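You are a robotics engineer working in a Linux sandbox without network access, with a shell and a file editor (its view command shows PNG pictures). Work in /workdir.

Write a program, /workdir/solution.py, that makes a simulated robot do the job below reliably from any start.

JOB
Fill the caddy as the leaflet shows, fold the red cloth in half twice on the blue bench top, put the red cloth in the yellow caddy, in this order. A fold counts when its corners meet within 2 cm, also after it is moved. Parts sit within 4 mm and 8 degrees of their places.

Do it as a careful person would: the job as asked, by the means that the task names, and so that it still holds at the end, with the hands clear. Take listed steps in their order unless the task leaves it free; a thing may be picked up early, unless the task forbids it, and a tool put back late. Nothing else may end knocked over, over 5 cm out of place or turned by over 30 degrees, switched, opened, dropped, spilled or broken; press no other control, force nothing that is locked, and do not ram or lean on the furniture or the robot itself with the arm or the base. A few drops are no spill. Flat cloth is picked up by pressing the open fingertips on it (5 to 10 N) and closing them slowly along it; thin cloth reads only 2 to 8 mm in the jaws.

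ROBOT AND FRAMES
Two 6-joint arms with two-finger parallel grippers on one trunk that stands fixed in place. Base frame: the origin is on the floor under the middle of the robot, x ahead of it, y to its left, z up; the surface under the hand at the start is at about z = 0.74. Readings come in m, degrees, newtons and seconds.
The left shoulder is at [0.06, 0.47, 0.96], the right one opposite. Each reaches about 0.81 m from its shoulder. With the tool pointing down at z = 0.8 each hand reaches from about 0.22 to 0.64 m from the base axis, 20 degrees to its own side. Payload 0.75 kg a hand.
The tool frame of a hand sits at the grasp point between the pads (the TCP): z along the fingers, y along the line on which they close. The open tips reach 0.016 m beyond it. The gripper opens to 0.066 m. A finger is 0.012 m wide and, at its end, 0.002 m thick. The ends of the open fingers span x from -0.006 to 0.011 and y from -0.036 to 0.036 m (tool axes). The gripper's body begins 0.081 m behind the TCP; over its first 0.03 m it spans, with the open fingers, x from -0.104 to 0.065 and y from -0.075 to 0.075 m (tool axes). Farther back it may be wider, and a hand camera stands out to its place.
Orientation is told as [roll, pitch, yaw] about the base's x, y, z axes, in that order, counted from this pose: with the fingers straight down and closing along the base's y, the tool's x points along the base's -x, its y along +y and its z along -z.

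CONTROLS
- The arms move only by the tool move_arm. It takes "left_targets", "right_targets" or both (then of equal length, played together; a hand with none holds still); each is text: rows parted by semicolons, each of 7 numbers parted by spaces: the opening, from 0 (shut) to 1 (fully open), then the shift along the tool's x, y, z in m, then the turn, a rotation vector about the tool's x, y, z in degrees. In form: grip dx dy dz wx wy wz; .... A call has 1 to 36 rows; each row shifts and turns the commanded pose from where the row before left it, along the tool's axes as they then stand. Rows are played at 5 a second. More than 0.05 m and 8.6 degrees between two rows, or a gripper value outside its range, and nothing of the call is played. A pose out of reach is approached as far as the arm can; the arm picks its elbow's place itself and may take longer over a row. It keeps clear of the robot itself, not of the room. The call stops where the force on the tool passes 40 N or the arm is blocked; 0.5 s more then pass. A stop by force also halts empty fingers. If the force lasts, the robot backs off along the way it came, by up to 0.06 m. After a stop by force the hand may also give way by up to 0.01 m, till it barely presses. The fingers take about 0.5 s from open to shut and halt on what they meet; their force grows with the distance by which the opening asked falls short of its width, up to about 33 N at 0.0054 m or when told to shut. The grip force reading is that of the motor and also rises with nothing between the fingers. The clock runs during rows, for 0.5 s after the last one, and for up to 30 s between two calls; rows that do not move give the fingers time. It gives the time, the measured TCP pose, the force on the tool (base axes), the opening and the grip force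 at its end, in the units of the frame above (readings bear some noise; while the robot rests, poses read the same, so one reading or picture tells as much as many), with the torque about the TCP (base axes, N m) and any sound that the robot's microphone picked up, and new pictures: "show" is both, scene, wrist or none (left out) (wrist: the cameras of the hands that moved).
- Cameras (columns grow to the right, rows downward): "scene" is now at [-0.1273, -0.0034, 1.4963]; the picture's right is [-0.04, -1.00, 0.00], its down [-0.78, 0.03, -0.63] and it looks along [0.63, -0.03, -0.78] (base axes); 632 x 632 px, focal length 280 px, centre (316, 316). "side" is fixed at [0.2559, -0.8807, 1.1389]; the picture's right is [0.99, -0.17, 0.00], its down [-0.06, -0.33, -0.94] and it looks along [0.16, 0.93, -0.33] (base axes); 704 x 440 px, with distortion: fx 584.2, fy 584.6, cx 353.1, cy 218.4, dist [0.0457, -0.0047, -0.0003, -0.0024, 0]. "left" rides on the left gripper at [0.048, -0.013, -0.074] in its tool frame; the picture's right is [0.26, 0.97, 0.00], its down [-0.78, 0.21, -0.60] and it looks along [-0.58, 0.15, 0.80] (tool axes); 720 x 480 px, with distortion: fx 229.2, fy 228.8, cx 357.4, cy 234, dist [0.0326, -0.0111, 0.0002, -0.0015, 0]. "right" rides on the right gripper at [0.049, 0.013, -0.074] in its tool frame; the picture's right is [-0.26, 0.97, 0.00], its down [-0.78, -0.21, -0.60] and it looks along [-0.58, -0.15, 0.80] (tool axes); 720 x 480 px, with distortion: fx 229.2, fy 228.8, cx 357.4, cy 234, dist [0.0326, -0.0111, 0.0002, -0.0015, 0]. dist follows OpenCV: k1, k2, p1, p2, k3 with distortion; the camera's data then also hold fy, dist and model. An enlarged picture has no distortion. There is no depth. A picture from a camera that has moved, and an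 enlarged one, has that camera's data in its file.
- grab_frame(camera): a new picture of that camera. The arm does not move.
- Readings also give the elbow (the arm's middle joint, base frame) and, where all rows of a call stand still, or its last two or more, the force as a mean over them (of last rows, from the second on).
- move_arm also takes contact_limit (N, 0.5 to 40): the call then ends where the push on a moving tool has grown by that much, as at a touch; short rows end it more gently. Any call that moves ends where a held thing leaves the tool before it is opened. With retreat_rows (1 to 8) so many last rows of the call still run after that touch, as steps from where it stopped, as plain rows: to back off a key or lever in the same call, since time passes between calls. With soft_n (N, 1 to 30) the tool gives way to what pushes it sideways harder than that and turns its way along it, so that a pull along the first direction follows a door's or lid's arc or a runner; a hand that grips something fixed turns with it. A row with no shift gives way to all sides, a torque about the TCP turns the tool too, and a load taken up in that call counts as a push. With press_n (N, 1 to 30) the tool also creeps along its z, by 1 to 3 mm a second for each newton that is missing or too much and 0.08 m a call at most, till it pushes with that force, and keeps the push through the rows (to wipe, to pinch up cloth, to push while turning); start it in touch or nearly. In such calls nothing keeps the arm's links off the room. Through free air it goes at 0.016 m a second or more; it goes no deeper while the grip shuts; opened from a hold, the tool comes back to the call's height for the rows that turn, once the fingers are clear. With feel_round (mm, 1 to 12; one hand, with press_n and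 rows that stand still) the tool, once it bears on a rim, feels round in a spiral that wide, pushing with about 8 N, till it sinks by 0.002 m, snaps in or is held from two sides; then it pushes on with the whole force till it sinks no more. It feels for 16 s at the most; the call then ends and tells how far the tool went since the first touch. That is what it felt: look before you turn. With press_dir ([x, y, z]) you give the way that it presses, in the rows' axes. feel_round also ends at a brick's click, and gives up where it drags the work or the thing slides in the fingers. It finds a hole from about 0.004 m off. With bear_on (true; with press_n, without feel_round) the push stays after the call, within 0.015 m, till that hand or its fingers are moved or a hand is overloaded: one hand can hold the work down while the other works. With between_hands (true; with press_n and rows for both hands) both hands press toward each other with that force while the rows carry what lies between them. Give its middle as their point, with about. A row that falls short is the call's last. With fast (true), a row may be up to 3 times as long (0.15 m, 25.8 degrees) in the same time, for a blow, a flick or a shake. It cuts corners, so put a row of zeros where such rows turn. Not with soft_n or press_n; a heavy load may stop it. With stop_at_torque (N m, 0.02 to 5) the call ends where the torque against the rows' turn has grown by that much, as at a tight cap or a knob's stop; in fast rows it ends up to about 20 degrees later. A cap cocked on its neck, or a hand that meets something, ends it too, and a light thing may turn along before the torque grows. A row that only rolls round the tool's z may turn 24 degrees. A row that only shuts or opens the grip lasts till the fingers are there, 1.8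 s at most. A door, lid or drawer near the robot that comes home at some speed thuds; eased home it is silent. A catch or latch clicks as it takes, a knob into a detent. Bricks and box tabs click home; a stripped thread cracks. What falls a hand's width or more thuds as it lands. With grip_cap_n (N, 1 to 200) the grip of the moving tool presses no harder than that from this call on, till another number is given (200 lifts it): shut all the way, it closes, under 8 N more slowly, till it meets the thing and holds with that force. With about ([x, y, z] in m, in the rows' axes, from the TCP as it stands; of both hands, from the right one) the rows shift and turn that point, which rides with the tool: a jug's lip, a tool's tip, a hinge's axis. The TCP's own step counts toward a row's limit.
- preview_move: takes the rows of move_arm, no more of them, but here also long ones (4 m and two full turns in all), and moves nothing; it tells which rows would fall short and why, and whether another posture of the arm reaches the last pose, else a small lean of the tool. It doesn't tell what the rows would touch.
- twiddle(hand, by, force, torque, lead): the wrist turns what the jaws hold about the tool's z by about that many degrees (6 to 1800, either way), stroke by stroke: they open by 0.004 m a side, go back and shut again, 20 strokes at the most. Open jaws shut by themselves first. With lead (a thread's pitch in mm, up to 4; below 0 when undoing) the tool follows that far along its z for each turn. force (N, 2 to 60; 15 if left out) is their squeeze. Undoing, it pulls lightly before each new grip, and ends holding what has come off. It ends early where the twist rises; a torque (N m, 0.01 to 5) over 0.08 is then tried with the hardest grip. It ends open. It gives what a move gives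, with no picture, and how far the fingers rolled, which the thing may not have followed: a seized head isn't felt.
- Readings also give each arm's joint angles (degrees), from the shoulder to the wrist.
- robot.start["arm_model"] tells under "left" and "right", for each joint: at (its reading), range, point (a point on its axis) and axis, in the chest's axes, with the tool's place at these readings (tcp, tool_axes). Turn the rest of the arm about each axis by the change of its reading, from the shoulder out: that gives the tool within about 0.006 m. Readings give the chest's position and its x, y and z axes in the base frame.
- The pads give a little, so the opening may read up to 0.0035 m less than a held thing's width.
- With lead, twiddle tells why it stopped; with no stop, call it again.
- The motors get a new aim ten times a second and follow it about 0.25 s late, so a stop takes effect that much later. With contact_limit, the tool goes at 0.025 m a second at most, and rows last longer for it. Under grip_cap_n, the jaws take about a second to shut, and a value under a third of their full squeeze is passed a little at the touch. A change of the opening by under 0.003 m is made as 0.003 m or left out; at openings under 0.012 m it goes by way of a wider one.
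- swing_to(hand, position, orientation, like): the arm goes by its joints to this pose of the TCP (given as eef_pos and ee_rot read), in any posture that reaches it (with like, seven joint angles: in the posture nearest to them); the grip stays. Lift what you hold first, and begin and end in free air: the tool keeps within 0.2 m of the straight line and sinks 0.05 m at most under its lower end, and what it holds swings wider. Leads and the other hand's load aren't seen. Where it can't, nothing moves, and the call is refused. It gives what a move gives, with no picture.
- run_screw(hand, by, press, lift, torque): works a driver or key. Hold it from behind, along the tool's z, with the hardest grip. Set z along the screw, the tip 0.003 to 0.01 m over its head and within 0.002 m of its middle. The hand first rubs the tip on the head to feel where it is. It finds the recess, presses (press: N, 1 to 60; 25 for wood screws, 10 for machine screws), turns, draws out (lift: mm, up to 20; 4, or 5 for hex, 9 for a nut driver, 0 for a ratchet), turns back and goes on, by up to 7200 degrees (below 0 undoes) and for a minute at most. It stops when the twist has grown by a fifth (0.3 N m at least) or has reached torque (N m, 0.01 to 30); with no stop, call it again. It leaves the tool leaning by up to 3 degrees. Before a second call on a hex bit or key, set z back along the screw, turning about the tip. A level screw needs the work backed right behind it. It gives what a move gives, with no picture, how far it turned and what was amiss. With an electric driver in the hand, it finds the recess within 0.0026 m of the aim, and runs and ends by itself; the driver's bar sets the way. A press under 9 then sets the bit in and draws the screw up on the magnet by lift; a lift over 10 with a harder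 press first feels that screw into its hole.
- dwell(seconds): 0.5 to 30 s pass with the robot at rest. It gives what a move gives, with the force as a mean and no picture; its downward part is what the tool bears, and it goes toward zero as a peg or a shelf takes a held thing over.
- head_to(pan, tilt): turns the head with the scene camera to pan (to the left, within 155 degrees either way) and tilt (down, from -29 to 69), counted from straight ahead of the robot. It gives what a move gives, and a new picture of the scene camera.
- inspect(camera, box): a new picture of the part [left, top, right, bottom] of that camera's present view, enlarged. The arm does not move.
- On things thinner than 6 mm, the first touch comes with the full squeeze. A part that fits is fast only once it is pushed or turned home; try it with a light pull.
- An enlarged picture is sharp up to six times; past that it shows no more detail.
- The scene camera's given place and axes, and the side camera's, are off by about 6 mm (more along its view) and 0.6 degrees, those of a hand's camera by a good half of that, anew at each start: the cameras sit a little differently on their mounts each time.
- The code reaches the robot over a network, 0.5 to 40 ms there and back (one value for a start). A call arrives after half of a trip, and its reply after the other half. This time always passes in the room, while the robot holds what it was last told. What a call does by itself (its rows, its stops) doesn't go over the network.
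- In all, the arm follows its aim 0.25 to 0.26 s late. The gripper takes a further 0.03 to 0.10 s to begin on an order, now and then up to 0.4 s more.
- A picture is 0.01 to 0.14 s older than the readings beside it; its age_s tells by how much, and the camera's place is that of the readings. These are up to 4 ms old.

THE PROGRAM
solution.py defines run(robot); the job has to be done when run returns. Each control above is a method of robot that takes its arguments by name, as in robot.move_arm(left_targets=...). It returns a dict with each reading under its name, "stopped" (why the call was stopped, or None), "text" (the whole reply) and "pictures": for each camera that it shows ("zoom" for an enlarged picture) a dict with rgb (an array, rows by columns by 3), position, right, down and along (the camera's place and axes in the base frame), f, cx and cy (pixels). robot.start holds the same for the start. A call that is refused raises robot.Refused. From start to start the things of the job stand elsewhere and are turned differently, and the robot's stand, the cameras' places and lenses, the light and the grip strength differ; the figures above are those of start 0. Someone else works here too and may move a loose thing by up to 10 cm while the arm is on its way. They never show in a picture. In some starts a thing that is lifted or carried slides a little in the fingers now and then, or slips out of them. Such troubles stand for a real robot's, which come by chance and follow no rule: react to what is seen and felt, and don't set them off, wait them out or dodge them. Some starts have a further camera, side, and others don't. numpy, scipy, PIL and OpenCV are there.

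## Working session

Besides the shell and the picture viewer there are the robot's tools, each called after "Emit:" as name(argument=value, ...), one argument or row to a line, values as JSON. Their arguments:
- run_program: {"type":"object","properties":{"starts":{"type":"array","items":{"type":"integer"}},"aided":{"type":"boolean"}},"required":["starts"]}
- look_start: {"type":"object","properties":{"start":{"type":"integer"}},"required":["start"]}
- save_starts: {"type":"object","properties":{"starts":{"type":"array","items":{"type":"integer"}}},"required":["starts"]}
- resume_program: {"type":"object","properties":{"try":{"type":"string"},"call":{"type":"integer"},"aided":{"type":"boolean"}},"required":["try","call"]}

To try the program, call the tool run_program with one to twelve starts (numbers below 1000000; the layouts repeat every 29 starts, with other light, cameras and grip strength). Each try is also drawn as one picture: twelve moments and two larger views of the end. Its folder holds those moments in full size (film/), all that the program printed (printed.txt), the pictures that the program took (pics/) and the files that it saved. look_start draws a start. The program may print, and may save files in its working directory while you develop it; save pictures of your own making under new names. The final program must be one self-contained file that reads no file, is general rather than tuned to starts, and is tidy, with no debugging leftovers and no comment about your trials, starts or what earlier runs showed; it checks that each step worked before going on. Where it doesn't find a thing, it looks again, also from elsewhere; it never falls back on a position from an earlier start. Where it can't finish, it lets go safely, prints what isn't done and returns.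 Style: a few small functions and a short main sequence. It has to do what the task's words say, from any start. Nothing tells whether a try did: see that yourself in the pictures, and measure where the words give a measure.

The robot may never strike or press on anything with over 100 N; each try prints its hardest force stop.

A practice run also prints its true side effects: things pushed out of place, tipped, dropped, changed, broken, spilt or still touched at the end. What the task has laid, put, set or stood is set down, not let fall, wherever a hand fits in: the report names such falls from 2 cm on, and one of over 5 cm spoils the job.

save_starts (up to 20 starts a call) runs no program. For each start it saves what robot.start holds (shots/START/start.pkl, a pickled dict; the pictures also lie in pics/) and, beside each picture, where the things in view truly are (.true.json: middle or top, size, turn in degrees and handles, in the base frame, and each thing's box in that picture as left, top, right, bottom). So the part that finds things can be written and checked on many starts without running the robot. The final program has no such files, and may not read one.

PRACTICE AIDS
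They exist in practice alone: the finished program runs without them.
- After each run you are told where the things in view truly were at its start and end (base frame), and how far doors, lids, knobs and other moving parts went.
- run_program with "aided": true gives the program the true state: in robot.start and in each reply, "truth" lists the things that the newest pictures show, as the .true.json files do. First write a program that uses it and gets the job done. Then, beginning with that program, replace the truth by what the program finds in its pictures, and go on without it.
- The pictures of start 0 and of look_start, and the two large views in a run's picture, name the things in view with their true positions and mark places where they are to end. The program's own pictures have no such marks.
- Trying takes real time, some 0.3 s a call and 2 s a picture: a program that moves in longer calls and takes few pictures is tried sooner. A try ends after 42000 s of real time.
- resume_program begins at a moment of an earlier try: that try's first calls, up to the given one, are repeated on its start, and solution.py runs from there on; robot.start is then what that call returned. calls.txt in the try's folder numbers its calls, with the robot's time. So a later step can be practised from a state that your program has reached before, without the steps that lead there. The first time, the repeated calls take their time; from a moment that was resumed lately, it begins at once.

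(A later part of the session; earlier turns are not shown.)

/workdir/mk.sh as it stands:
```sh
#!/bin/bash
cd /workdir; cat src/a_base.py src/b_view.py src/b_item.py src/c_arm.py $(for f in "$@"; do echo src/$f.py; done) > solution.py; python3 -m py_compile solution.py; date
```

```bash
cd /workdir && ls && wc -l src/*.py && cat mkf.sh strip.py
```

```text
__pycache__
c1.sh
c2.sh
cal.py
cal2.py
cal3.py
cal4.py
cands.pkl
cg.py
ed.py
f1.py
final_122.py
gg.py
gr.sh
held.pkl
hp.py
k1.py
k2.py
lay.py
lg.sh
lg2.sh
lib.py
ly.py
m2.py
m3.py
m4.py
m5.py
m6.py
m7.py
mk.sh
mkf.sh
mont.py
mp.py
p1.py
p2.py
p3.py
p4.py
p5.py
p6.py
pics
pk.py
q
qt.py
queue.txt
rq.py
runs
sf.py
shots
sm.py
solution.py
src
src_110
src_116
src_121
src_130
src_136
src_old
st.py
st1.py
st2.py
st3.py
st4.py
st5.py
st6.py
st7.py
st8.py
st9.py
start0
strip.py
surveys.pkl
t1.py
t10.py
t11.py
t12.py
t13.py
t14.py
t15.py
t16.py
t17.py
t18.py
t19.py
t2.py
t20.py
t21.py
t22.py
t23.py
t24.py
t25.py
t26.py
t27.py
t28.py
t29.py
t3.py
t30.py
t31.py
t32.py
t33.py
t34.py
t4.py
t40.py
t5.py
t50.py
t51.py
t52.pkl
t52.py
t53.py
t54.py
t55.py
t56.py
t57.py
t6.py
t60.py
t61.py
t62.py
t63.py
t64.py
t65.py
t66.py
t67.py
t68.py
t69.py
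t7.py
t70.py
t71.py
t72.py
t73.py
t74.py
t8.py
t9.py
takes.pkl
tr.py
v
ws.py
   114 src/a_base.py
   148 src/b_item.py
   282 src/b_view.py
   389 src/c_arm.py
   373 src/d_fill.py
    24 src/e1.py
    11 src/e10.py
     6 src/e11.py
    12 src/e12.py
     7 src/e13.py
    14 src/e14.py
    15 src/e15.py
    23 src/e16.py
     5 src/e17.py
     5 src/e18.py
    35 src/e19.py
    23 src/e2.py
    23 src/e20.py
     6 src/e21.py
     6 src/e22.py
     6 src/e23.py
     6 src/e24.py
    29 src/e3.py
    22 src/e4.py
    41 src/e5.py
    40 src/e6.py
    16 src/e7.py
    20 src/e8.py
    32 src/e9.py
   111 src/e_haul.py
   388 src/f_fold.py
     7 src/g1.py
     7 src/g2.py
    12 src/g3.py
   101 src/g_main.py
    13 src/h1.py
    43 src/h2.py
    35 src/h3.py
    30 src/h4.py
    14 src/h5.py
    25 src/i1.py
     1 src/i2.py
    34 src/j1.py
     8 src/j2.py
    41 src/j3.py
    30 src/j4.py
    15 src/k1.py
    26 src/k2.py
     8 src/l1.py
    11 src/l2.py
    20 src/l3.py
    29 src/p_cloth.py
    52 src/q_cloth.py
     4 src/r1.py
     4 src/r2.py
     6 src/r3.py
     5 src/r4.py
    40 src/s_cloth.py
   117 src/t_cloth.py
    43 src/u_cloth.py
    31 src/v_cloth.py
    73 src/vis0.py
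    82 src/w_cloth.py
   162 src/x_cloth.py
    64 src/x_dev.py
    51 src/x_dev2.py
     9 src/x_resume.py
    63 src/xlib.py
    53 src/y_cloth.py
    54 src/z_cloth.py
  3655 total
#!/bin/bash
/workdir/mk.sh d_fill e_haul f_fold x_dev x_dev2 g_main x_resume
# strip.py: build the final, self-contained solution.py
import re,subprocess
s=''.join(open(f'/workdir/src/{n}.py').read().rstrip('\n')+'\n\n\n' for n in 'a_base b_view b_item c_arm d_fill e_haul f_fold g_main'.split())
s='\n'.join(l for l in s.split('\n') if '#DEV' not in l).rstrip('\n')+'\n'
open('/workdir/solution.py','w').write(s); compile(s,'s','exec')
print(len(s.split('\n')),'lines; longest',max(map(len,s.split('\n'))),'; leftovers',re.findall(r"\b(?:V\[|TRUTH|keep\(|say\(|mm\()",s))
```

```bash
cd /workdir && cat src/d_fill.py
```

```text
# ---------------------------------------------------------------- filling the caddy

CARRY = 0.135                       # how far a part is lifted to pass over the others
BODY = list(itertools.product(np.linspace(-0.11, 0.07, 13), np.linspace(-0.08, 0.08, 12), [-0.081]))   # the gripper's underside


def corners_round(part, pose, margin):
    reach = part.radius + margin
    return apply(pose, list(itertools.product((-reach, reach), (-reach, reach), (-0.01, part.height + 0.005))))


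def seat(caddy, part):
    """A part's pose in its hole."""
    return caddy @ frame(origin=(*HOLES[part.name][:2], FLOOR))


def grasp(part, foot, yaw, tilt):
    return tool_pose(foot + UP * part.grip, yaw, tilt)


def placing(goal, grip, yaw):
    """The tool's pose, at about that yaw, that puts a part on the goal; grip is the tool's pose in the part's frame."""
    return goal @ frame(turn(UP * (yaw + np.pi / 2 - heading((goal @ grip)[:, 1])))) @ grip


def approach(arm, hand):
    """Two poses on the way to a grip: high over the parts, and just behind it."""
    hover = hand @ frame(origin=(0, 0, -0.055))
    return arm.raised(hover, max(0.06, BENCH + 0.2 - hover[2, 3])), hover


def work_area(cell):
    y = cell.caddy[1, 3]
    return np.array(list(itertools.product((0.2, 0.7), (y - 0.36, y + 0.5), (BENCH, BENCH + 0.12))))


def overview(cell):
    """A scene picture of the work area; if the caddy has been moved, it is found anew."""
    cell.clear()
    if abs(cell.reply["head pan, tilt"][0]) > 5:
        cell.turn_head(0)
    view, corners = cell.scene(work_area(cell)), caddy_corners(cell.caddy)
    eye, _, met = fit_caddy(view, cell.caddy, (0.003, 0.005))
    keep('over',view,cell.right,PARTS[0],T=dict(TRUTH),G=getattr(cell,'G',None)) #DEV
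    print('over',met.sum(),np.abs(view.pixel(corners, eye) - view.pixel(corners)).max().round(1)) #DEV
    if met.sum() < 80 or np.abs(view.pixel(corners, eye) - view.pixel(corners)).max() > 3:
        survey(cell)
        view = cell.scene(work_area(cell))
    return view


def lookouts(cell, view):
    """Pictures to search in, each with its camera: the scene's, then the hands' from above."""
    yield view, cell.scene
    for arm, aside, tilt in ((cell.right, 0, 15), (cell.left, 0.35, 15), (cell.right, 0.05, -10)):
        y = np.clip(cell.caddy[1, 3] + aside, arm.shoulder[1] - 0.4, arm.shoulder[1] + 0.4)
        arm.swing(arm.raised(tool_pose((0.3, y, 1.1), 0, rad(tilt)), 0))
        yield arm.look(work_area(cell)), arm.look
        arm.park()


def seated(cell, part):
    """Whether a part's cap shows where it belongs, to one of the cameras."""
    goal = seat(cell.caddy, part)
    print('seated',part.name,round(cap_cover(cell.scene(corners_round(part, goal, 0.03)), part, goal),2),err(cell,part,goal)) #DEV
    return any(cap_cover(camera(corners_round(part, goal, 0.03)), part, goal) > 0.3 for _, camera in lookouts(cell, None))


def candidates(cell, scene, part):
    """Poses in which a part seems to stand, or else to lie, each with the share of its edges that were met."""
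    for attitudes, spread, leans in ((UPRIGHT, (0.012, 0.012, 0.003), (0.003, 0.06)), (LYING, (0.003, 0.008, 0.008), [0.1])):
        for view, camera in lookouts(cell, scene):
            for guess in find_part(view, part, attitudes):
                close = camera(corners_round(part, guess, 0.03))
                for lean in leans:
                    pose, share = fit_part(close, part, guess, (*spread, lean, lean))
                    keep('cand',close,cell.right,part,fit=pose,guess=guess,G=getattr(cell,'G',None)) #DEV
                    print('cand',part.name,lean,round(share,2),pose[:3,3],pose[:3,2]) #DEV
                    if share > 0.47 and plausible(close, part, pose):
                        yield settled(close, part, pose), share


def locate(cell, scene, part, tried):
    """A part's pose, or None. Faint candidates, and those tried in vain, count only if no better one turns up."""
    best, merit = None, 0
    for pose, share in candidates(cell, scene, part):
        share -= 0.13 * sum(norm((pose - other)[:3, 3]) < 0.03 and abs(pose - other)[2, 2] < 0.5 for other in tried)
        if share > merit:
            best, merit = pose, share
        if merit > 0.55:
            break
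    cell.clear()
    return best


def awkwardness(arm, part, foot, yaw, tilt):
    """How awkward it is to hold a standing part in this way; inf if the arm can't."""
    pose = grasp(part, foot, yaw, tilt)
    swerve, stretch = np.arccos(np.cos(yaw - arm.bearing(foot))), arm.stretch(shifted(pose, UP * 0.04))
    bend = arm.bend(pose @ frame(origin=(0, 0, -0.055)))
    if swerve > rad(160) - 2 * tilt * (tilt > rad(20)) or not 0.2 + 0.25 * np.sin(tilt) < stretch <= STRETCH or bend < 0.12:
        return np.inf
    to_eye = unit(((pose @ arm.mount)[:3, 3] - foot)[:2])
    ways = [(seat(arm.cell.caddy, other)[:3, 3] - foot)[:2] for other in PARTS[:PARTS.index(part)]]
    hidden = any(norm(way) < 0.055 and unit(way) @ to_eye > 0.7 for way in ways)
    strain = 10 * max(0, stretch - 0.555) + 2 * max(0, 0.35 - bend)
    return tilt + swerve * (0.05 + tilt) + strain + hidden


def plan(arm, part, start, goal, tilts):
    """The least awkward way to move a part between two points: the tool's pose in the part's frame and its yaw
    at the goal. None if there is no way."""
    yaws, ways = rad(np.arange(0, 360, 10)), []
    for tilt in rad(tilts):
        costs = np.array([[awkwardness(arm, part, foot, yaw, tilt) for yaw in yaws] for foot in (start, goal)])
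        ways.append((costs.min(1).sum(), tilt, *yaws[costs.argmin(1)]))
    cost, tilt, yaw, end_yaw = min(ways)
    return (grasp(part, 0, yaw, tilt), end_yaw) if cost < np.inf else None


def free_spots(cell, view):
    """Points of the bench and of the caddy's bay with nothing near them."""
    tones = colours(view)
    bench = np.array(list(itertools.product(np.arange(0.28, 0.56, 0.02), np.arange(-0.7, 0.3, 0.02), [BENCH])))
    bay = apply(cell.caddy, list(itertools.product((-0.09, -0.06, -0.03), (-0.08, -0.04, 0, 0.04, 0.08), [FLOOR])))
    round_them = [along(angle) * reach for angle in rad(np.arange(0, 360, 20)) for reach in (0.01, 0.022, 0.034)]
    return np.concatenate([spots[sample(np.float32(tones == colour), view.pixel(spots[:, None] + round_them)).min(1) > 0.5]
                           for spots, colour in ((bench, "bench"), (bay, "yellow"))])


def choose_move(cell, spots, part, foot):
    """Arm, goal, grip and last yaw for a standing part: into the hole if that can be done, else to a better place."""
    goal = seat(cell.caddy, part)
    for arm in (cell.right, cell.left):
        way = plan(arm, part, foot, goal[:3, 3], range(0, 31, 5))
        if way and (arm is cell.right or arm.stretch(placing(goal, *way)) < 0.56):
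            return arm, goal, *way
    top = UP * (part.grip + 0.04)
    arm = min(cell.arms, key=lambda arm: arm.least_tilt(foot + top) + (arm is cell.left) * 0.1)

    def by_way_of(spot):
        """The lean that the move to a spot needs, and how awkward it is to set down there and to take up again."""
        tilt, again = max(arm.least_tilt(at + top) for at in (foot, spot)), cell.right.least_tilt(spot + top)
        if tilt + again == np.inf:
            return np.inf, tilt
        return (min(awkwardness(arm, part, spot, arm.bearing(spot) + swerve, tilt) for swerve in (-0.5, 0, 0.5))
                + 2 * awkwardness(cell.right, part, spot, cell.right.bearing(spot), again)
                + 0.2 * norm(spot - foot) + 5 * max(0, 0.33 - spot[0])), tilt

    costs, tilts = np.reshape([by_way_of(spot) for spot in spots], (-1, 2)).T
    for i in np.argsort(costs)[:np.isfinite(costs).sum()]:
        way = plan(arm, part, foot, spots[i], np.degrees(tilts[i]) + np.arange(0, 7, 2))
        if way:
            return arm, frame(origin=spots[i]), *way
    raise Trouble(f"no arm can move the {part.name}")


def choose_rescue(cell, spots, part, pose, view):
    """The same for a part that has fallen over. Leaning fingers stand it up by its cap;
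    where they have no room, it is first taken by its body and laid elsewhere."""
    busy = view.blank(np.float32(~np.isin(colours(view), ("bench", "yellow"))), Cloth(view).outline)
    busy = cv2.blur(view.blank(busy, corners_round(part, pose, 0.005)), (7, 7))
    by_cap = [tip_pose((0.6 * part.cap_radius, 0, part.cap_foot + 0.004), 0, tilt) for tilt in rad([60, 70])]
    by_body = [tip_pose((0.6 * part.radius, 0, 0.6 * part.shoulder), 0, tilt, roll)
               for tilt in rad([90, 70, 110]) for roll in (0, np.pi)]
    places = [frame(turn(UP * yaw), spot) for spot in sorted(spots, key=lambda spot: norm(spot - pose[:3, 3]))
              for yaw in rad(np.arange(0, 360, 15))]

    def works(arm, hand):
        body = apply(hand, BODY)
        crowded = (sample(busy, view.pixel(body)[None])[0] > 0.5) & (body[:, 2] < BENCH + 0.095)
        return not crowded.any() and all(map(arm.manages, (hand, *approach(arm, hand), arm.raised(hand, CARRY))))

    def beds(arm):
        for place in places:
            near = [place @ frame(LYING[i]) @ frame(origin=(-part.radius, 0, -part.height / 2)) for i in (0, -2, 2)]
            ends = apply(near[0], [UP * 0, UP * part.height])
            if norm(spots[:, None] - ends, axis=2).min(0).max() < 0.027 and all(works(arm, bed @ by_cap[1]) for bed in near):
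                yield near[0]

    for grip, arm in itertools.product(by_cap + by_body, (cell.right, cell.left)):
        if works(arm, pose @ grip):
            for goal in places if grip[2, 3] > part.shoulder else beds(arm):
                if works(arm, goal @ grip):
                    return arm, goal, grip, heading((goal @ grip)[:, 1]) - np.pi / 2
    raise Trouble(f"no arm can pick up the fallen {part.name}")


def take(arm, part, pose, grip):
    """Grip a part, with the tool at that pose in its frame, and lift it."""
    high, hover = approach(arm, pose @ grip)
    width = 2 * (part.cap_radius if grip[2, 3] > part.shoulder else part.radius)
    arm.swing(high)
    arm.grip = width / 0.066 + 0.33
    arm.move(hover)
    view = arm.look(corners_round(part, pose, 0.025))
    seen, share = fit_near(view, part, pose)
    keep('take',view,arm,part,fit=seen,guess=pose) #DEV
    print('take',part.name,arm.side,round(share,2),(gap(pose,seen)*U).round(1)) #DEV
    if share < 0.45:
        raise Trouble(f"the {part.name} is no longer there")
    goal = settled(view, part, seen) @ grip @ frame(origin=(-0.0015, 0, 0))
    arm.move(goal @ frame(origin=(0, 0, -0.012)), step=0.02)
    arm.settle(goal, 0.0025, 3)
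    arm.jaws(*np.arange(arm.grip - 0.07, (width - 0.002) / 0.066, -0.055), 0, 0, grip_cap_n=25)
    say(arm,'shut',goal) #DEV
    if not width - 0.005 < arm.reading("finger_gap") < 2 * part.radius + 0.004:
        raise Trouble(f"the fingers missed the {part.name}")
    hand = arm.hand()
    arm.held = inv(hand) @ settled(view, part, seen)
    arm.move(shifted(hand, UP * 0.034), arm.raised(hand, CARRY), step=0.015)


def sight_held(arm, part, sightings, points=()):
    """Measure how the part lies in the fingers, in a picture that also holds the points.
    Reflections and edges behind it can mislead, so the sighting nearest to the others counts."""
    hand = arm.hand()
    view = arm.look([*corners_round(part, hand @ arm.held, 0.02), *points])
    pose, share = fit_part(view, part, hand @ arm.held, (0.004, 0.004, 0.004, 0.03, 0.03))
    slid, more = fit_part(view, part, hand @ arm.held, (0.008, 0.008, 0.02, 0.25, 0.25))
    print('held',TRUTH.get(N[part.name],{}).get('tilt'),round(share,2),round(more,2),(twist(inv(hand@arm.held)@pose)*U).round(1),(twist(inv(hand@arm.held)@slid)*U).round(1),'foot',(apply(inv(hand),pose[:3,3])*1e3).round(1),'cap',(apply(inv(hand)@pose,UP*part.grip)*1e3).round(1)) #DEV
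    keep('held',view,arm,part,fit=pose,guess=hand@arm.held) #DEV
    if max(share, more) < 0.45:
        raise Trouble(f"the {part.name} isn't seen in the fingers")
    if more > share + 0.12:
        sightings.clear()
        pose = slid
    sightings.insert(0, inv(hand) @ pose)
    arm.held = min(sightings, key=lambda held: sum(norm((held - other)[:3, 3]) for other in sightings))
    return view


def sight_hole(arm, part, goal, sightings):
    """Look at the held part over the caddy. Gives its seat as the arm would go to it, if enough of the caddy shows."""
    caddy = arm.cell.caddy
    view = sight_held(arm, part, sightings, corners_round(part, seat(caddy, part), 0.04)[::2] + UP * RIM)
    eye, _, met = fit_caddy(view, caddy)
    print('hole',met.sum(),(gap(view.pose,eye)*U).round(1),((seat(view.pose @ inv(eye) @ caddy, part)-goal)[:3,3]*1e3).round(1)) #DEV
    return seat(view.pose @ inv(eye) @ caddy, part) if met.sum() >= 20 else goal


def hold_over(arm, goal, yaw, height):
    return arm.raised(placing(goal, inv(arm.held), yaw), height)


def lower(arm, goal, mouth):
    """Lower the held part's foot to the goal, or till it meets something; it is brought dead on line
    at the height of the hole's mouth. Gives the height that is left."""
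    lagging, foot = 0, (arm.hand() @ arm.held)[:3, 3]
    for _ in range(40):
        miss, height = goal[:3, 3] - foot, foot[2] - goal[2, 3]
        if height < 0.001 or lagging > 0.0045:
            break
        inside = height < mouth - 0.005
        off_line = 0 < height - mouth < 0.005 and norm(miss[:2]) > 0.0006 and lagging < 0.002
        drop = min(height, 0.005) if inside else 0 if off_line else 0.002
        due = foot + arm.creep(arm.held[:3, 3], np.r_[miss[:2] * (0 if inside else 0.8), -drop])
        foot = (arm.hand() @ arm.held)[:3, 3]
        lagging = max(0, 0.9 * lagging + foot[2] - due[2])
        print('  low',((foot-goal[:3,3])*1e3).round(1),drop,round(lagging*1e3,1),arm.reading('force')) #DEV
    return foot[2] - goal[2, 3]


def let_go(arm, room):
    """Open by so much and withdraw."""
    arm.jaws(*np.minimum((np.r_[0.003, 0.007, room] + arm.reading("finger_gap")) / 0.066, 1))
    arm.held, hand = None, arm.hand()
    arm.move(arm.raised(hand, 0.035), arm.raised(hand, 0.09), step=0.015)


def feel_in(arm, goal):
    """Feel round for the hole with a part that bears on its rim. Gives the height that is left."""
    arm.cell.call("move_arm", **{f"{arm.side}_targets": "0 0 0 0 0 0 0; 0 0 0 0 0 0 0"},
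                  press_n=5, feel_round=4, press_dir=(-arm.hand()[2, :3]).tolist())
    arm.aim, arm.stopped = arm.read(), True
    return (arm.hand() @ arm.held - goal)[2, 3]


def insert(arm, part, yaw):
    """Put the held part into its hole."""
    goal, mouth = seat(arm.cell.caddy, part), RIM - FLOOR
    arm.carry(hold_over(arm, goal, yaw, CARRY))
    for attempt in range(4):
        sightings = [arm.held]
        for height in (0.055, 0.035 - 0.004 * attempt, 0.012):
            arm.move(hold_over(arm, goal, yaw, mouth + height), step=0.015)
            goal = sight_hole(arm, part, goal, sightings)
        left = lower(arm, goal, mouth)
        print('left',part.name,round(left*1e3,1)) #DEV
        if left > 0.012:
            left = feel_in(arm, goal)
            print('felt-in',part.name,round(left*1e3,1)) #DEV
        if left < 0.012:
            return let_go(arm, 0.011)
        arm.move(arm.raised(arm.hand(), 0.03), step=0.01)
    raise Trouble(f"the {part.name} doesn't go into its hole")


def set_down(arm, part, goal, yaw):
    """Set the held part down on the bench."""
    arm.carry(hold_over(arm, goal, yaw, CARRY))
    sightings = [arm.held]
    for height in (0.06, 0.03):
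        arm.move(hold_over(arm, goal, yaw, height), step=0.015)
        with contextlib.suppress(Trouble):
            sight_held(arm, part, sightings)
    arm.move(hold_over(arm, goal, yaw, 0.014), step=0.015)
    lower(arm, frame(origin=(*(arm.hand() @ arm.held)[:2, 3], goal[2, 3] - 0.003 - 0.017 * goal[2, 2])), -1)
    if TRUTH: arm.cell.scene(corners_round(part,goal,.03)); print('stood',part.name,err(arm.cell,part,goal)) #DEV
    let_go(arm, 0.028)


def recover(arm, part, spots):
    """After a mishap: stand a part that is still held by its cap on a free spot, and withdraw."""
    with contextlib.suppress(Trouble):
        hand = arm.hand()
        if arm.held is None or arm.reading("finger_gap") < 0.008:
            return let_go(arm, 0.015)
        for spot in sorted(spots, key=lambda spot: norm(spot - hand[:3, 3])):
            goal, grip, yaw = frame(origin=spot), inv(arm.held), arm.bearing(spot)
            if grip[2, 3] > part.shoulder and arm.manages(shifted(placing(goal, grip, yaw), UP * 0.03)):
                arm.move(arm.raised(hand, 0.034), arm.raised(hand, 0.08), step=0.015)
                return set_down(arm, part, goal, yaw)
    withdraw(arm.cell)


def move_on(cell, view, part, pose):
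    """Move a part on from a pose. Tells whether it went to its hole."""
    spots = free_spots(cell, view)
    arm, goal, grip, yaw = (choose_move(cell, spots, part, pose[:3, 3]) if pose[2, 2] > 0.5 else
                            choose_rescue(cell, spots, part, pose, view))
    print('plan',arm.side,goal[:3,3],np.degrees([np.arccos(-grip[2,2]),heading((pose@grip)[:,1])-np.pi/2,yaw]).round(),'LYING'*int(pose[2,2]<.5)) #DEV
    direct = np.allclose(goal, seat(cell.caddy, part))
    try:
        take(arm, part, pose, grip)
        insert(arm, part, yaw) if direct else set_down(arm, part, goal, yaw)
    except Trouble:
        recover(arm, part, spots)
        raise
    return direct


def stow(cell, part):
    """Bring a part into its hole, by way of the bench where no one grip reaches both places. Tells whether it is in."""
    view, tried = overview(cell), []
    for _ in range(7):
        pose, direct = locate(cell, view, part, tried), False
        if pose is None:
            break
        print('loc',part.name,pose[:3,3],err(cell,part,pose)) #DEV
        try:
            direct = move_on(cell, view, part, pose)
        except Trouble as trouble:
            print(f"{trouble}; trying again")
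            tried.append(pose)
        view = overview(cell)
        if direct and seated(cell, part):
            return True
        if len(tried) == 4:
            break
    return False


def fill(cell):
    """Stow the four bottles, then the rest. A part that can't be had is tried again once others are out of its way."""
    left = list(PARTS)
    for part in PARTS[:4] + PARTS * 2:
        if part in left and stow(cell, part):
            left.remove(part)
    if left:
        raise Trouble(f"not in its hole: {', '.join(part.name for part in left)}")
```

```bash
cd /workdir && cat src/a_base.py src/c_arm.py
```

```text
"""Fill the sampling caddy, fold the cloth twice and lay it in the caddy.

Poses are 4 x 4 matrices in the base frame; lengths are in metres.
"""
import collections
import contextlib
import itertools
import re

import cv2
import numpy as np
from scipy.spatial.transform import Rotation

inv, norm, rad = np.linalg.inv, np.linalg.norm, np.radians
UP = np.array([0.0, 0.0, 1.0])
DOWN = np.diag([-1.0, 1.0, -1.0])   # the tool's axes with the fingers straight down
TIP = np.array([[1, 0, 0, 0.0025], [0, 1, 0, 0], [0, 0, 1, 0.016], [0, 0, 0, 1]])   # between the fingertips
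BENCH = 0.74
RIM = 0.034                         # height of the caddy's block of holes
WALL = 0.0255                       # height of the caddy's walls
FLOOR = 0.005                       # height of the caddy's floor
BAY = np.array([-0.028, 0, FLOOR])  # the middle of the caddy's open bay
HOLES = {                           # x, y and radius in the caddy's frame, as the leaflet shows
    "red": (0.1, -0.099, 0.0185), "green": (0.1, -0.052, 0.0185),
    "blue": (0.1, -0.005, 0.0185), "purple": (0.1, 0.042, 0.0185),
    "spirit": (0.1, 0.079, 0.0134), "thermometer": (0.0825, 0.109, 0.0077),
    "marker": (0.1175, 0.109, 0.0077)}


class Trouble(Exception):
    """A step did not work."""


# ---------------------------------------------------------------- geometry

def turn(vector):
    return Rotation.from_rotvec(vector).as_matrix()


def frame(axes=np.eye(3), origin=(0, 0, 0)):
    pose = np.eye(4)
    pose[:3, :3], pose[:3, 3] = axes, origin
    return pose


def nudge(step):
    """The pose of a shift and a rotation vector."""
    return frame(turn(step[3:6]), step[:3])


def twist(pose):
    return np.r_[pose[:3, 3], Rotation.from_matrix(pose[:3, :3]).as_rotvec()]


def apply(pose, points):
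    return np.asarray(points) @ pose[:3, :3].T + pose[:3, 3]


def apply_each(poses, edges):
    return np.einsum("kij,snj->skni", poses[:, :3, :3], edges) + poses[:, None, :3, 3]


def shifted(pose, by):
    return frame(pose[:3, :3], pose[:3, 3] + by)


def gap(start, goal):
    """Shift and rotation vector from one pose to another, in base axes."""
    return np.r_[(goal - start)[:3, 3], twist(goal @ inv(start))[3:]]


def blend(start, goal, share):
    step = gap(start, goal) * share
    return frame(turn(step[3:]) @ start[:3, :3], start[:3, 3] + step[:3])


def unit(vector):
    return vector / (norm(vector, axis=-1, keepdims=True) + 1e-12)


def heading(vector):
    return np.arctan2(vector[1], vector[0])


def along(angle):
    return np.array([np.cos(angle), np.sin(angle), 0.0])


def tool_pose(point, yaw, tilt=0.0):
    """The fingers lean from straight down toward `yaw` and close level, across it."""
    return frame(turn(UP * yaw) @ turn([0, -tilt, 0]) @ DOWN, point)


def tip_pose(point, yaw, tilt=0.0, roll=0.0):
    """The same with the fingertips at the point, and rolled about the level line along `yaw`."""
    return frame(turn(along(yaw) * roll) @ tool_pose(point, yaw, tilt)[:3, :3], point) @ inv(TIP)


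def leaned(pose, spin):
    """A tool's pose turned about its fingertips."""
    tips = pose @ TIP
    return frame(turn(spin) @ tips[:3, :3], tips[:3, 3]) @ inv(TIP)


def on_bench(point, yaw=0.0):
    return frame(turn(UP * yaw), (point[0], point[1], BENCH))


def slopes(function, at):
    """The value of a function and its Jacobian."""
    value = function(at)
    return value, np.stack([(function(at + 1e-5 * e) - value) / 1e-5 for e in np.eye(len(at))], 1)


# ---------------------------------------------------------------- the arms

JOINTS = [0, 1, 3, 4, 5, 6]
STRETCH = 0.588                     # the wrist's greatest working distance from the shoulder
STIFFNESS = np.array([43, 150, 130, 10, 37, 10])   # of the joints, N m per radian
WRIST = 0.2                         # from the wrist to the TCP


class Arm:
    """One arm. It learns how the true hand differs from the readings and makes up for friction."""

    def __init__(self, cell, side):
        self.cell, self.side = cell, side
        model, chest = cell.reply["arm_model"][side], np.array(cell.reply["chest position"])
        self.pivots = np.array(model["point"])[JOINTS] + chest
        self.axes = unit(np.array(model["axis"])[JOINTS])
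        self.zero = rad(model["at"])[JOINTS]
        self.limits = rad(model["range"])[JOINTS]
        self.rest = frame(Rotation.from_matrix(np.transpose(model["tool_axes"])).as_matrix(), model["tcp"] + chest)
        self.shoulder = self.pivots[1]
        self.aim = self.read()
        self.mount = inv(self.aim) @ cell.lenses[side].told
        # Errors: six joint offsets, the camera's mount, and the arm's place in the scene camera's frame.
        self.errors = np.zeros(16)
        self.doubt = np.diag(np.square([0.01, 0.012, 0.02, 0.04, 0.03, 0.04, *MOUNT_SPREAD, 0.011, 0.011, 0.002, 0.01]))
        self.leaning = np.zeros(6)  # the way each joint moved last
        self.stopped = False
        self.grip = 1.0
        self.held = None            # the pose of a held part in the tool's frame

    def reading(self, name):
        return self.cell.reply[f"{self.side}_{name}"]

    def read(self):
        axes = Rotation.from_euler("xyz", self.reading("ee_rot"), degrees=True).as_matrix()
        return frame(axes @ DOWN, self.reading("eef_pos"))

    def chain(self, angles):
        """The tool's pose at these joint angles, and its Jacobian."""
        pose, pivots, axes = np.eye(4), [], []
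        for pivot, axis, spin in zip(self.pivots, self.axes, turn(self.axes * (angles - self.zero)[:, None])):
            pivots.append(apply(pose, pivot))
            axes.append(pose[:3, :3] @ axis)
            pose = pose @ frame(spin, pivot - spin @ pivot)
        pose = pose @ self.rest
        return pose, np.c_[np.cross(axes, pose[:3, 3] - pivots), axes].T

    def solve(self, goal, angles):
        """Joint angles near the given ones that reach the goal, or come within a centimetre of it."""
        for damping in np.repeat([1e-6, 1e-3], 30):
            pose, jacobian = self.chain(angles)
            miss = gap(pose, goal)
            if norm(miss) < 2e-5:
                return angles
            step = np.linalg.solve(jacobian.T @ jacobian + damping * np.eye(6), jacobian.T @ miss)
            angles = angles + step * min(1, 0.3 / norm(step))
        if norm(miss) > 0.01:
            raise Trouble(f"the {self.side} hand can't reach {goal[:3, 3].round(2)}")
        return angles

    def angles(self):
        return self.solve(self.read(), rad(self.reading("joint angles"))[JOINTS])

    def stand(self, errors):
        return frame(turn(UP * errors[15]), errors[12:15] + self.shoulder) @ frame(origin=-self.shoulder)

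    def hand(self, angles=None, errors=None):
        """The true pose of the tool."""
        errors = self.errors if errors is None else errors
        return self.stand(errors) @ self.chain((self.angles() if angles is None else angles) + errors[:6])[0]

    def tip(self):
        return (self.hand() @ TIP)[:3, 3]

    def eye(self, angles=None, errors=None):
        """The true pose of the hand's camera."""
        return self.hand(angles, errors) @ self.mount @ nudge((self.errors if errors is None else errors)[6:12])

    def motors(self, goal, near):
        """The joint readings at which the tool truly is at the goal."""
        return self.solve(inv(self.stand(self.errors)) @ goal, near + self.errors[:6]) - self.errors[:6]

    def learn(self, mismatch, noise):
        """Update the errors so that a measurement's mismatch shrinks (a Kalman step)."""
        miss, slope = slopes(mismatch, self.errors)
        gain = self.doubt @ slope.T @ inv(slope @ self.doubt @ slope.T + noise)
        self.errors = self.errors - gain @ miss
        self.doubt = self.doubt - gain @ slope @ self.doubt + np.diag([1e-6] * 6 + [0] * 10)

    def learn_eye(self, eye, information):
        angles = self.angles()
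        self.learn(lambda errors: twist(inv(eye) @ self.eye(angles, errors)),
                   inv(information + np.eye(6)) + np.diag(np.repeat([0.0008, 0.0025], 3) ** 2))

    def lag(self, angles, leaning):
        """How far the joints rest from their aims, by weight and by friction."""
        lever = norm(self.chain(angles)[0][:2, 3] - self.shoulder[:2]) - 0.05 * abs(np.sin(angles[[1, 2, 4]].sum()))
        sag = np.array([0, 2.8 * lever, 0.35, 0, 0, 0])
        return rad(sag - leaning * np.array([0.13, 0.15 + 1.8 * lever, 0.55, 0.2, 0.3, 0.25]))

    def bearing(self, point):
        return heading(point - self.shoulder)

    def stretch(self, pose):
        return norm(pose[:3, 3] - WRIST * pose[:3, 2] - self.shoulder)

    def reaches(self, pose):
        return self.stretch(pose) <= STRETCH

    def bend(self, pose):
        """The sine of the angle by which the tool points below the forearm; near 0 the wrist would spin."""
        wrist = pose[:3, 3] - WRIST * pose[:3, 2] - self.shoulder
        slope = np.arcsin(wrist[2] / norm(wrist)) - np.arccos(min(norm(wrist) / 0.6, 1))
        return unit(wrist[:2]) @ pose[:2, 2] * np.sin(slope) - pose[2, 2] * np.cos(slope)

    def least_tilt(self, point):
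        """The least lean from straight down with which the tool reaches a point (inf: it can't)."""
        return next((tilt for tilt in rad(np.arange(0, 71, 2))
                     if self.reaches(tool_pose(point, self.bearing(point), tilt))), np.inf)

    def raised(self, pose, height):
        """A pose lifted by some height, and drawn toward the shoulder as far as the arm needs."""
        pose = shifted(pose, UP * height)
        while not self.reaches(pose):
            pose = shifted(pose, -0.005 * along(self.bearing(pose[:3, 3])))
        return pose

    def eased(self, pose):
        """A pose leaned about its fingertips as far as the arm needs to reach it."""
        axis = unit(np.cross(pose[:3, 2], pose[:3, 3] - self.shoulder))
        for angle in rad(np.arange(70)):
            if self.reaches(leaned(pose, axis * angle)):
                return leaned(pose, axis * angle)
        raise Trouble(f"the {self.side} hand can't reach {pose[:3, 3].round(2)}")

    def aims(self, path):
        """The poses to command so that the tool truly follows a path."""
        angles = self.angles()
        bias = 0 if self.stopped else angles - self.solve(self.aim, angles) - self.lag(angles, self.leaning)
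        aims = []
        for pose in path:
            ahead = self.motors(pose, angles)
            self.leaning = np.where(np.abs(ahead - angles) > rad(0.04), np.sign(ahead - angles), self.leaning)
            angles = ahead
            aims.append(self.chain(angles - self.lag(angles, self.leaning) - bias)[0])
        return aims

    def move(self, *goals, **options):
        return self.cell.move({self: goals}, **options)

    def settle(self, goal, within=0.002, tries=4):
        for _ in range(tries):
            if norm(gap(self.hand(), goal) * np.repeat([1, 0.1], 3)) < within:
                break
            self.move(goal)

    def jaws(self, *openings, **options):
        """Work the fingers, one row for each opening, while the tool stays."""
        return self.cell.play({self: [(self.aim, opening) for opening in openings]}, **options)

    def loaded(self, aim, force):
        """The aim with which the soft joints push by a further force."""
        angles = self.solve(aim, self.angles())
        return self.chain(angles + force @ self.chain(angles)[1][:3] / STIFFNESS)[0]

    def press(self, pose, newtons, way=-UP):
        """Bear on the bench with the fingertips of a pose, learning where it is. Gives the aim without the push."""
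        for _ in range(5):
            self.settle(shifted(pose, -way * 0.012), 0.003)
            self.move(pose, step=0.004)
            light = self.aim
            self.touched=self.hand() #DEV
            self.cell.play({self: [(self.loaded(light, way * newtons * share), self.grip) for share in (0.4, 0.7, 1, 1)]})
            angles, miss = self.angles(), (self.hand() - pose) @ TIP
            print('felt',way[1:],mm(miss[:3,3]),self.reading('force')) #DEV
            self.learn(lambda errors: way @ ((self.hand(angles, errors) - pose) @ TIP)[:3, 3:], [[0.001 ** 2]])
            if abs(way @ miss[:3, 3]) < 0.0025:
                return light
            self.cell.play({self: [(light, self.grip)]})
        raise Trouble(f"the {self.side} hand doesn't find the bench")

    def creep(self, point, shift):
        """Shift a point of the tool by a few millimetres, without reversing the shoulder or elbow.
        Gives the shift that is due."""
        angles = self.angles()
        pose, jacobian = self.chain(angles + self.errors[:6])
        lever = jacobian[:3] + np.cross(jacobian[3:].T, pose[:3, :3] @ point).T
        step = np.linalg.solve(jacobian, [0, 0, shift[2], 0, 0, 0])
        onward = np.where(np.isin(range(6), (1, 2)) & (step * self.leaning < 0), 0, step)
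        if 0.4 * shift[2] ** 2 < lever[2] @ onward * shift[2] < 2 * shift[2] ** 2:
            step = onward
        sideways = lever[:2, [0, 4]]
        step[[0, 4]] += np.linalg.solve(sideways.T @ sideways + 0.005 * np.eye(2), sideways.T @ (shift - lever @ step)[:2])
        before, self.leaning = self.leaning, np.where(np.abs(step) > rad(0.03), np.sign(step), self.leaning)
        slack = 0.8 * (self.lag(angles, before) - self.lag(angles, self.leaning))
        self.cell.play({self: [(self.chain(self.solve(self.aim, angles) + step + slack)[0], self.grip)]})
        return lever @ step

    def posture(self, goal):
        """The joint readings for a pose, with the elbow up and all joints within their ranges."""
        side = 1 if self.side == "left" else -1
        bearing = self.bearing(goal[:3, 3])
        spin = (bearing - heading(goal[:3, 1]) + 1.5 * np.pi) % (2 * np.pi) - np.pi
        angles = self.motors(goal, np.array([-side * bearing, 0.4, 1.3, 0, 1.2, -side * spin]))
        if np.any(np.abs(angles - self.limits.mean(1)) > np.diff(self.limits)[:, 0] / 2 - rad(4)):
            raise Trouble(f"the {self.side} arm has no posture for {goal[:3, 3].round(2)}")
        return angles

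    def manages(self, pose):
        """Whether the arm holds a pose with ease, its wrist well bent."""
        try:
            return 0.2 < self.stretch(pose) <= STRETCH and self.posture(pose)[4] > rad(18)
        except Trouble:
            return False

    def swing(self, goal):
        """Go through free air to a pose, by the joints; this also tells the arm's aim anew."""
        angles = self.posture(goal)
        self.leaning = np.sign(angles - self.angles())
        aim = self.chain(angles - self.lag(angles, self.leaning))[0]
        euler = Rotation.from_matrix(aim[:3, :3] @ DOWN).as_euler("xyz", degrees=True)
        try:
            self.cell.call("swing_to", hand=self.side, position=aim[:3, 3].tolist(), orientation=euler.tolist(),
                           like=np.insert(np.degrees(angles), 2, 0).tolist())
            self.aim, self.stopped = aim, False
        except self.cell.robot.Refused:
            self.carry(goal)

    def carry(self, goal):
        """Go gently to a pose by the joints, never below the lower end."""
        start, end = self.angles(), self.posture(goal)
        count = int(np.abs(end - start).max() / rad(5)) + 2
        path = [self.hand(angles) for angles in np.linspace(start, end, count)]
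        low = min(path[0][2, 3], goal[2, 3])
        self.move(*(shifted(pose, UP * max(0, low - pose[2, 3])) for pose in path[1:]))

    def park(self):
        side = 1 if self.side == "left" else -1
        aside = tool_pose((0.27, 0.62 * side, 1.08), rad(35 * side))
        if norm(gap(self.hand(), aside)[:3]) > 0.05:
            self.swing(aside)

    def look(self, points=None):
        """A picture of the hand's camera, enlarged on the points if any are given."""
        view = self.cell.picture(self.side, self.eye(), points)
        view.pose = self.eye()
        return view

    def sight_fingers(self):
        """Learn how the camera sits, from the open fingers in its picture. Tells whether they were seen clearly."""
        x, information, met = fit_fingers(self.look(), self.mount)
        print('fingers',self.side,met.mean().round(2),(x*U).round(1)) #DEV
        if met.mean() > 0.7:
            self.learn(lambda errors: errors[6:12] - x, inv(information + np.eye(6)) + np.diag(np.square(MOUNT_SPREAD / 6)))
        return met.mean() > 0.7

    def sight(self, fit, least, within, points=None):
        """Measure the camera's pose on the caddy; learn from it if enough edges are met and the pose is near enough."""
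        view = self.look(points)
        eye, information, met = fit(view, self.cell.caddy)
        print('calib',self.side,met.sum(),(gap(view.pose,eye)*U).round(1)) #DEV
        if met.sum() >= least and norm(gap(view.pose, eye)[:3]) < within:
            self.learn_eye(eye, information)


def short_rows(rows):
    """Each arm's list of (pose, opening), with long steps cut into those that a call allows."""
    short, aims = {arm: [] for arm in rows}, [arm.aim for arm in rows]
    for row in zip(*rows.values()):
        steps = [gap(aim, pose) for aim, (pose, _) in zip(aims, row)]
        parts = 1 + int(max(max(norm(step[:3]) / 0.049, norm(step[3:]) / rad(8.4)) for step in steps))
        for arm, aim, (pose, opening) in zip(rows, aims, row):
            short[arm] += [(blend(aim, pose, (i + 1) / parts), opening) for i in range(parts)]
        aims = [pose for pose, _ in row]
    return short


def row_text(aim, rows):
    steps = [twist(inv(a) @ b) * np.repeat([1, 180 / np.pi], 3) for a, b in itertools.pairwise([aim, *(pose for pose, _ in rows)])]
    return ";".join(" ".join(f"{value:.5f}" for value in [opening, *step]) for step, (_, opening) in zip(steps, rows))


class Cell:
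    """The robot and what it knows of the bench."""

    def __init__(self, robot):
        self.robot, self.reply = robot, robot.start
        self.lenses = {name: View(picture) for name, picture in robot.start["pictures"].items()}
        self.left, self.right = self.arms = [Arm(self, side) for side in ("left", "right")]
        self.scene_error = np.eye(4)
        self.caddy = None           # its pose

    def call(self, control, **arguments):
        reply = getattr(self.robot, control)(**arguments)
        if "left_eef_pos" in reply:
            self.reply = reply
        return reply

    def picture(self, camera, pose, points):
        if points is None:
            return View(self.call("grab_frame", camera=camera)["pictures"][camera])
        self.lenses[camera].pose = pose
        return View(self.call("inspect", camera=camera, box=self.lenses[camera].box(points))["pictures"]["zoom"])

    def scene(self, points=None):
        """A picture of the scene camera, enlarged on the points if any are given."""
        view = self.picture("scene", self.scene_error @ self.lenses["scene"].told, points)
        view.pose = self.scene_error @ view.told
        return view

    def clear(self):
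        """Take the empty hands out of the scene camera's view."""
        for arm in self.arms:
            if arm.grip > 0:
                arm.park()

    def turn_head(self, pan):
        """Turn the scene camera, which keeps the error of its mount. Gives its picture."""
        before, view = self.lenses["scene"].told, View(self.call("head_to", pan=pan, tilt=50)["pictures"]["scene"])
        self.scene_error = view.told @ inv(before) @ self.scene_error @ before @ inv(view.told)
        self.lenses["scene"], view.pose = view, self.scene_error @ view.told
        return view

    def play(self, rows, **options):
        """Command each arm's list of (pose, opening). Cloth that gathers in the fingers can end a call
        as if it had left them; then the rest is played anew."""
        for _ in range(20):
            rows = short_rows(rows)
            count = min(36, *map(len, rows.values()))
            reply = self.call("move_arm", **options,
                              **{f"{arm.side}_targets": row_text(arm.aim, rows[arm][:count]) for arm in rows})
            stop = reply["stopped"]
            if any(float(miss) > 0.005 for miss in re.findall(r"short by ([\d.]+) m", reply["text"])):
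                stop = "a hand has fallen short of its aim"
            for arm in rows:
                aim, arm.grip = rows[arm][count - 1]
                arm.aim, arm.stopped = arm.read() if stop else aim, bool(stop)
            if stop and ("left the tool" not in stop or any(arm.held is not None for arm in rows)):
                raise Trouble(stop)
            done = min(int(re.search(r"\d+", stop)[0]), count) - 1 if stop else count
            rows = {arm: todo[done:] for arm, todo in rows.items()}
            if not all(rows.values()):
                return
        raise Trouble("the cloth keeps slipping")

    def move(self, goals, step=0.035, **options):
        """Take arms together along straight lines through their lists of true poses."""
        paths, starts = {arm: [] for arm in goals}, [arm.hand() for arm in goals]
        for ends in zip(*goals.values()):
            steps = [gap(a, b) for a, b in zip(starts, ends)]
            parts = 1 + int(max(max(norm(s[:3]) / step, norm(s[3:]) / rad(7)) for s in steps))
            for arm, a, b in zip(goals, starts, ends):
                paths[arm] += [blend(a, b, (i + 1) / parts) for i in range(parts)]
            starts = ends
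        return self.play({arm: [(aim, arm.grip) for aim in arm.aims(path)] for arm, path in paths.items()}, **options)


def caddy_corners(caddy, margin=0.0):
    return apply(caddy, list(itertools.product((-0.13 - margin, 0.13 + margin), (-0.124 - margin, 0.124 + margin), (0, RIM))))


def survey(cell):
    """Find the caddy. The first time, the scene camera is levelled on it."""
    cell.clear()
    for pan in (0, -20, 20):
        with contextlib.suppress(Trouble):
            view = cell.scene(caddy_corners(spot_caddy(cell.turn_head(pan)), 0.05))
            seen = find_caddy(view)
            if cell.caddy is None:
                cell.caddy = on_bench(seen[:3, 3], heading(seen[:, 0]))
                cell.scene_error = cell.caddy @ inv(seen) @ cell.scene_error
            else:
                cell.caddy = on_bench(view.on_plane(view.pixel(seen[:3, 3]), BENCH), heading(seen[:, 0]))
            return
    raise Trouble("the caddy isn't seen")


def calibrate(arm):
    """Look at the fingers, and at the caddy from several postures, to learn the arm's errors."""
    middle, mount_known = arm.cell.caddy[:3, 3], False
    bearing, distance = arm.bearing(middle), min(norm((middle - arm.shoulder)[:2]), 0.68)
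    arm.jaws(1)
    for height, back, swerve, spin, margin in ((0.28, 0.1, 0, 0, 0.08), (0.2, 0.06, 0.12, -50, 0.05),
                                               (0.2, 0.06, -0.12, 50, 0.04), (0.24, 0.2, 0, 0, 0.04)):
        point = on_bench(arm.shoulder + along(bearing + swerve) * (distance - back))[:3, 3] + UP * height
        tilt = max(min(np.arctan2(norm((middle - point)[:2]), height) - rad(25), rad(36)), arm.least_tilt(point))
        arm.swing(arm.eased(tool_pose(point, heading(middle - point), tilt) @ frame(turn(UP * rad(spin)))))
        mount_known = mount_known or arm.sight_fingers()
        arm.sight(search_caddy, 140, 0.06, caddy_corners(arm.cell.caddy, margin))
```

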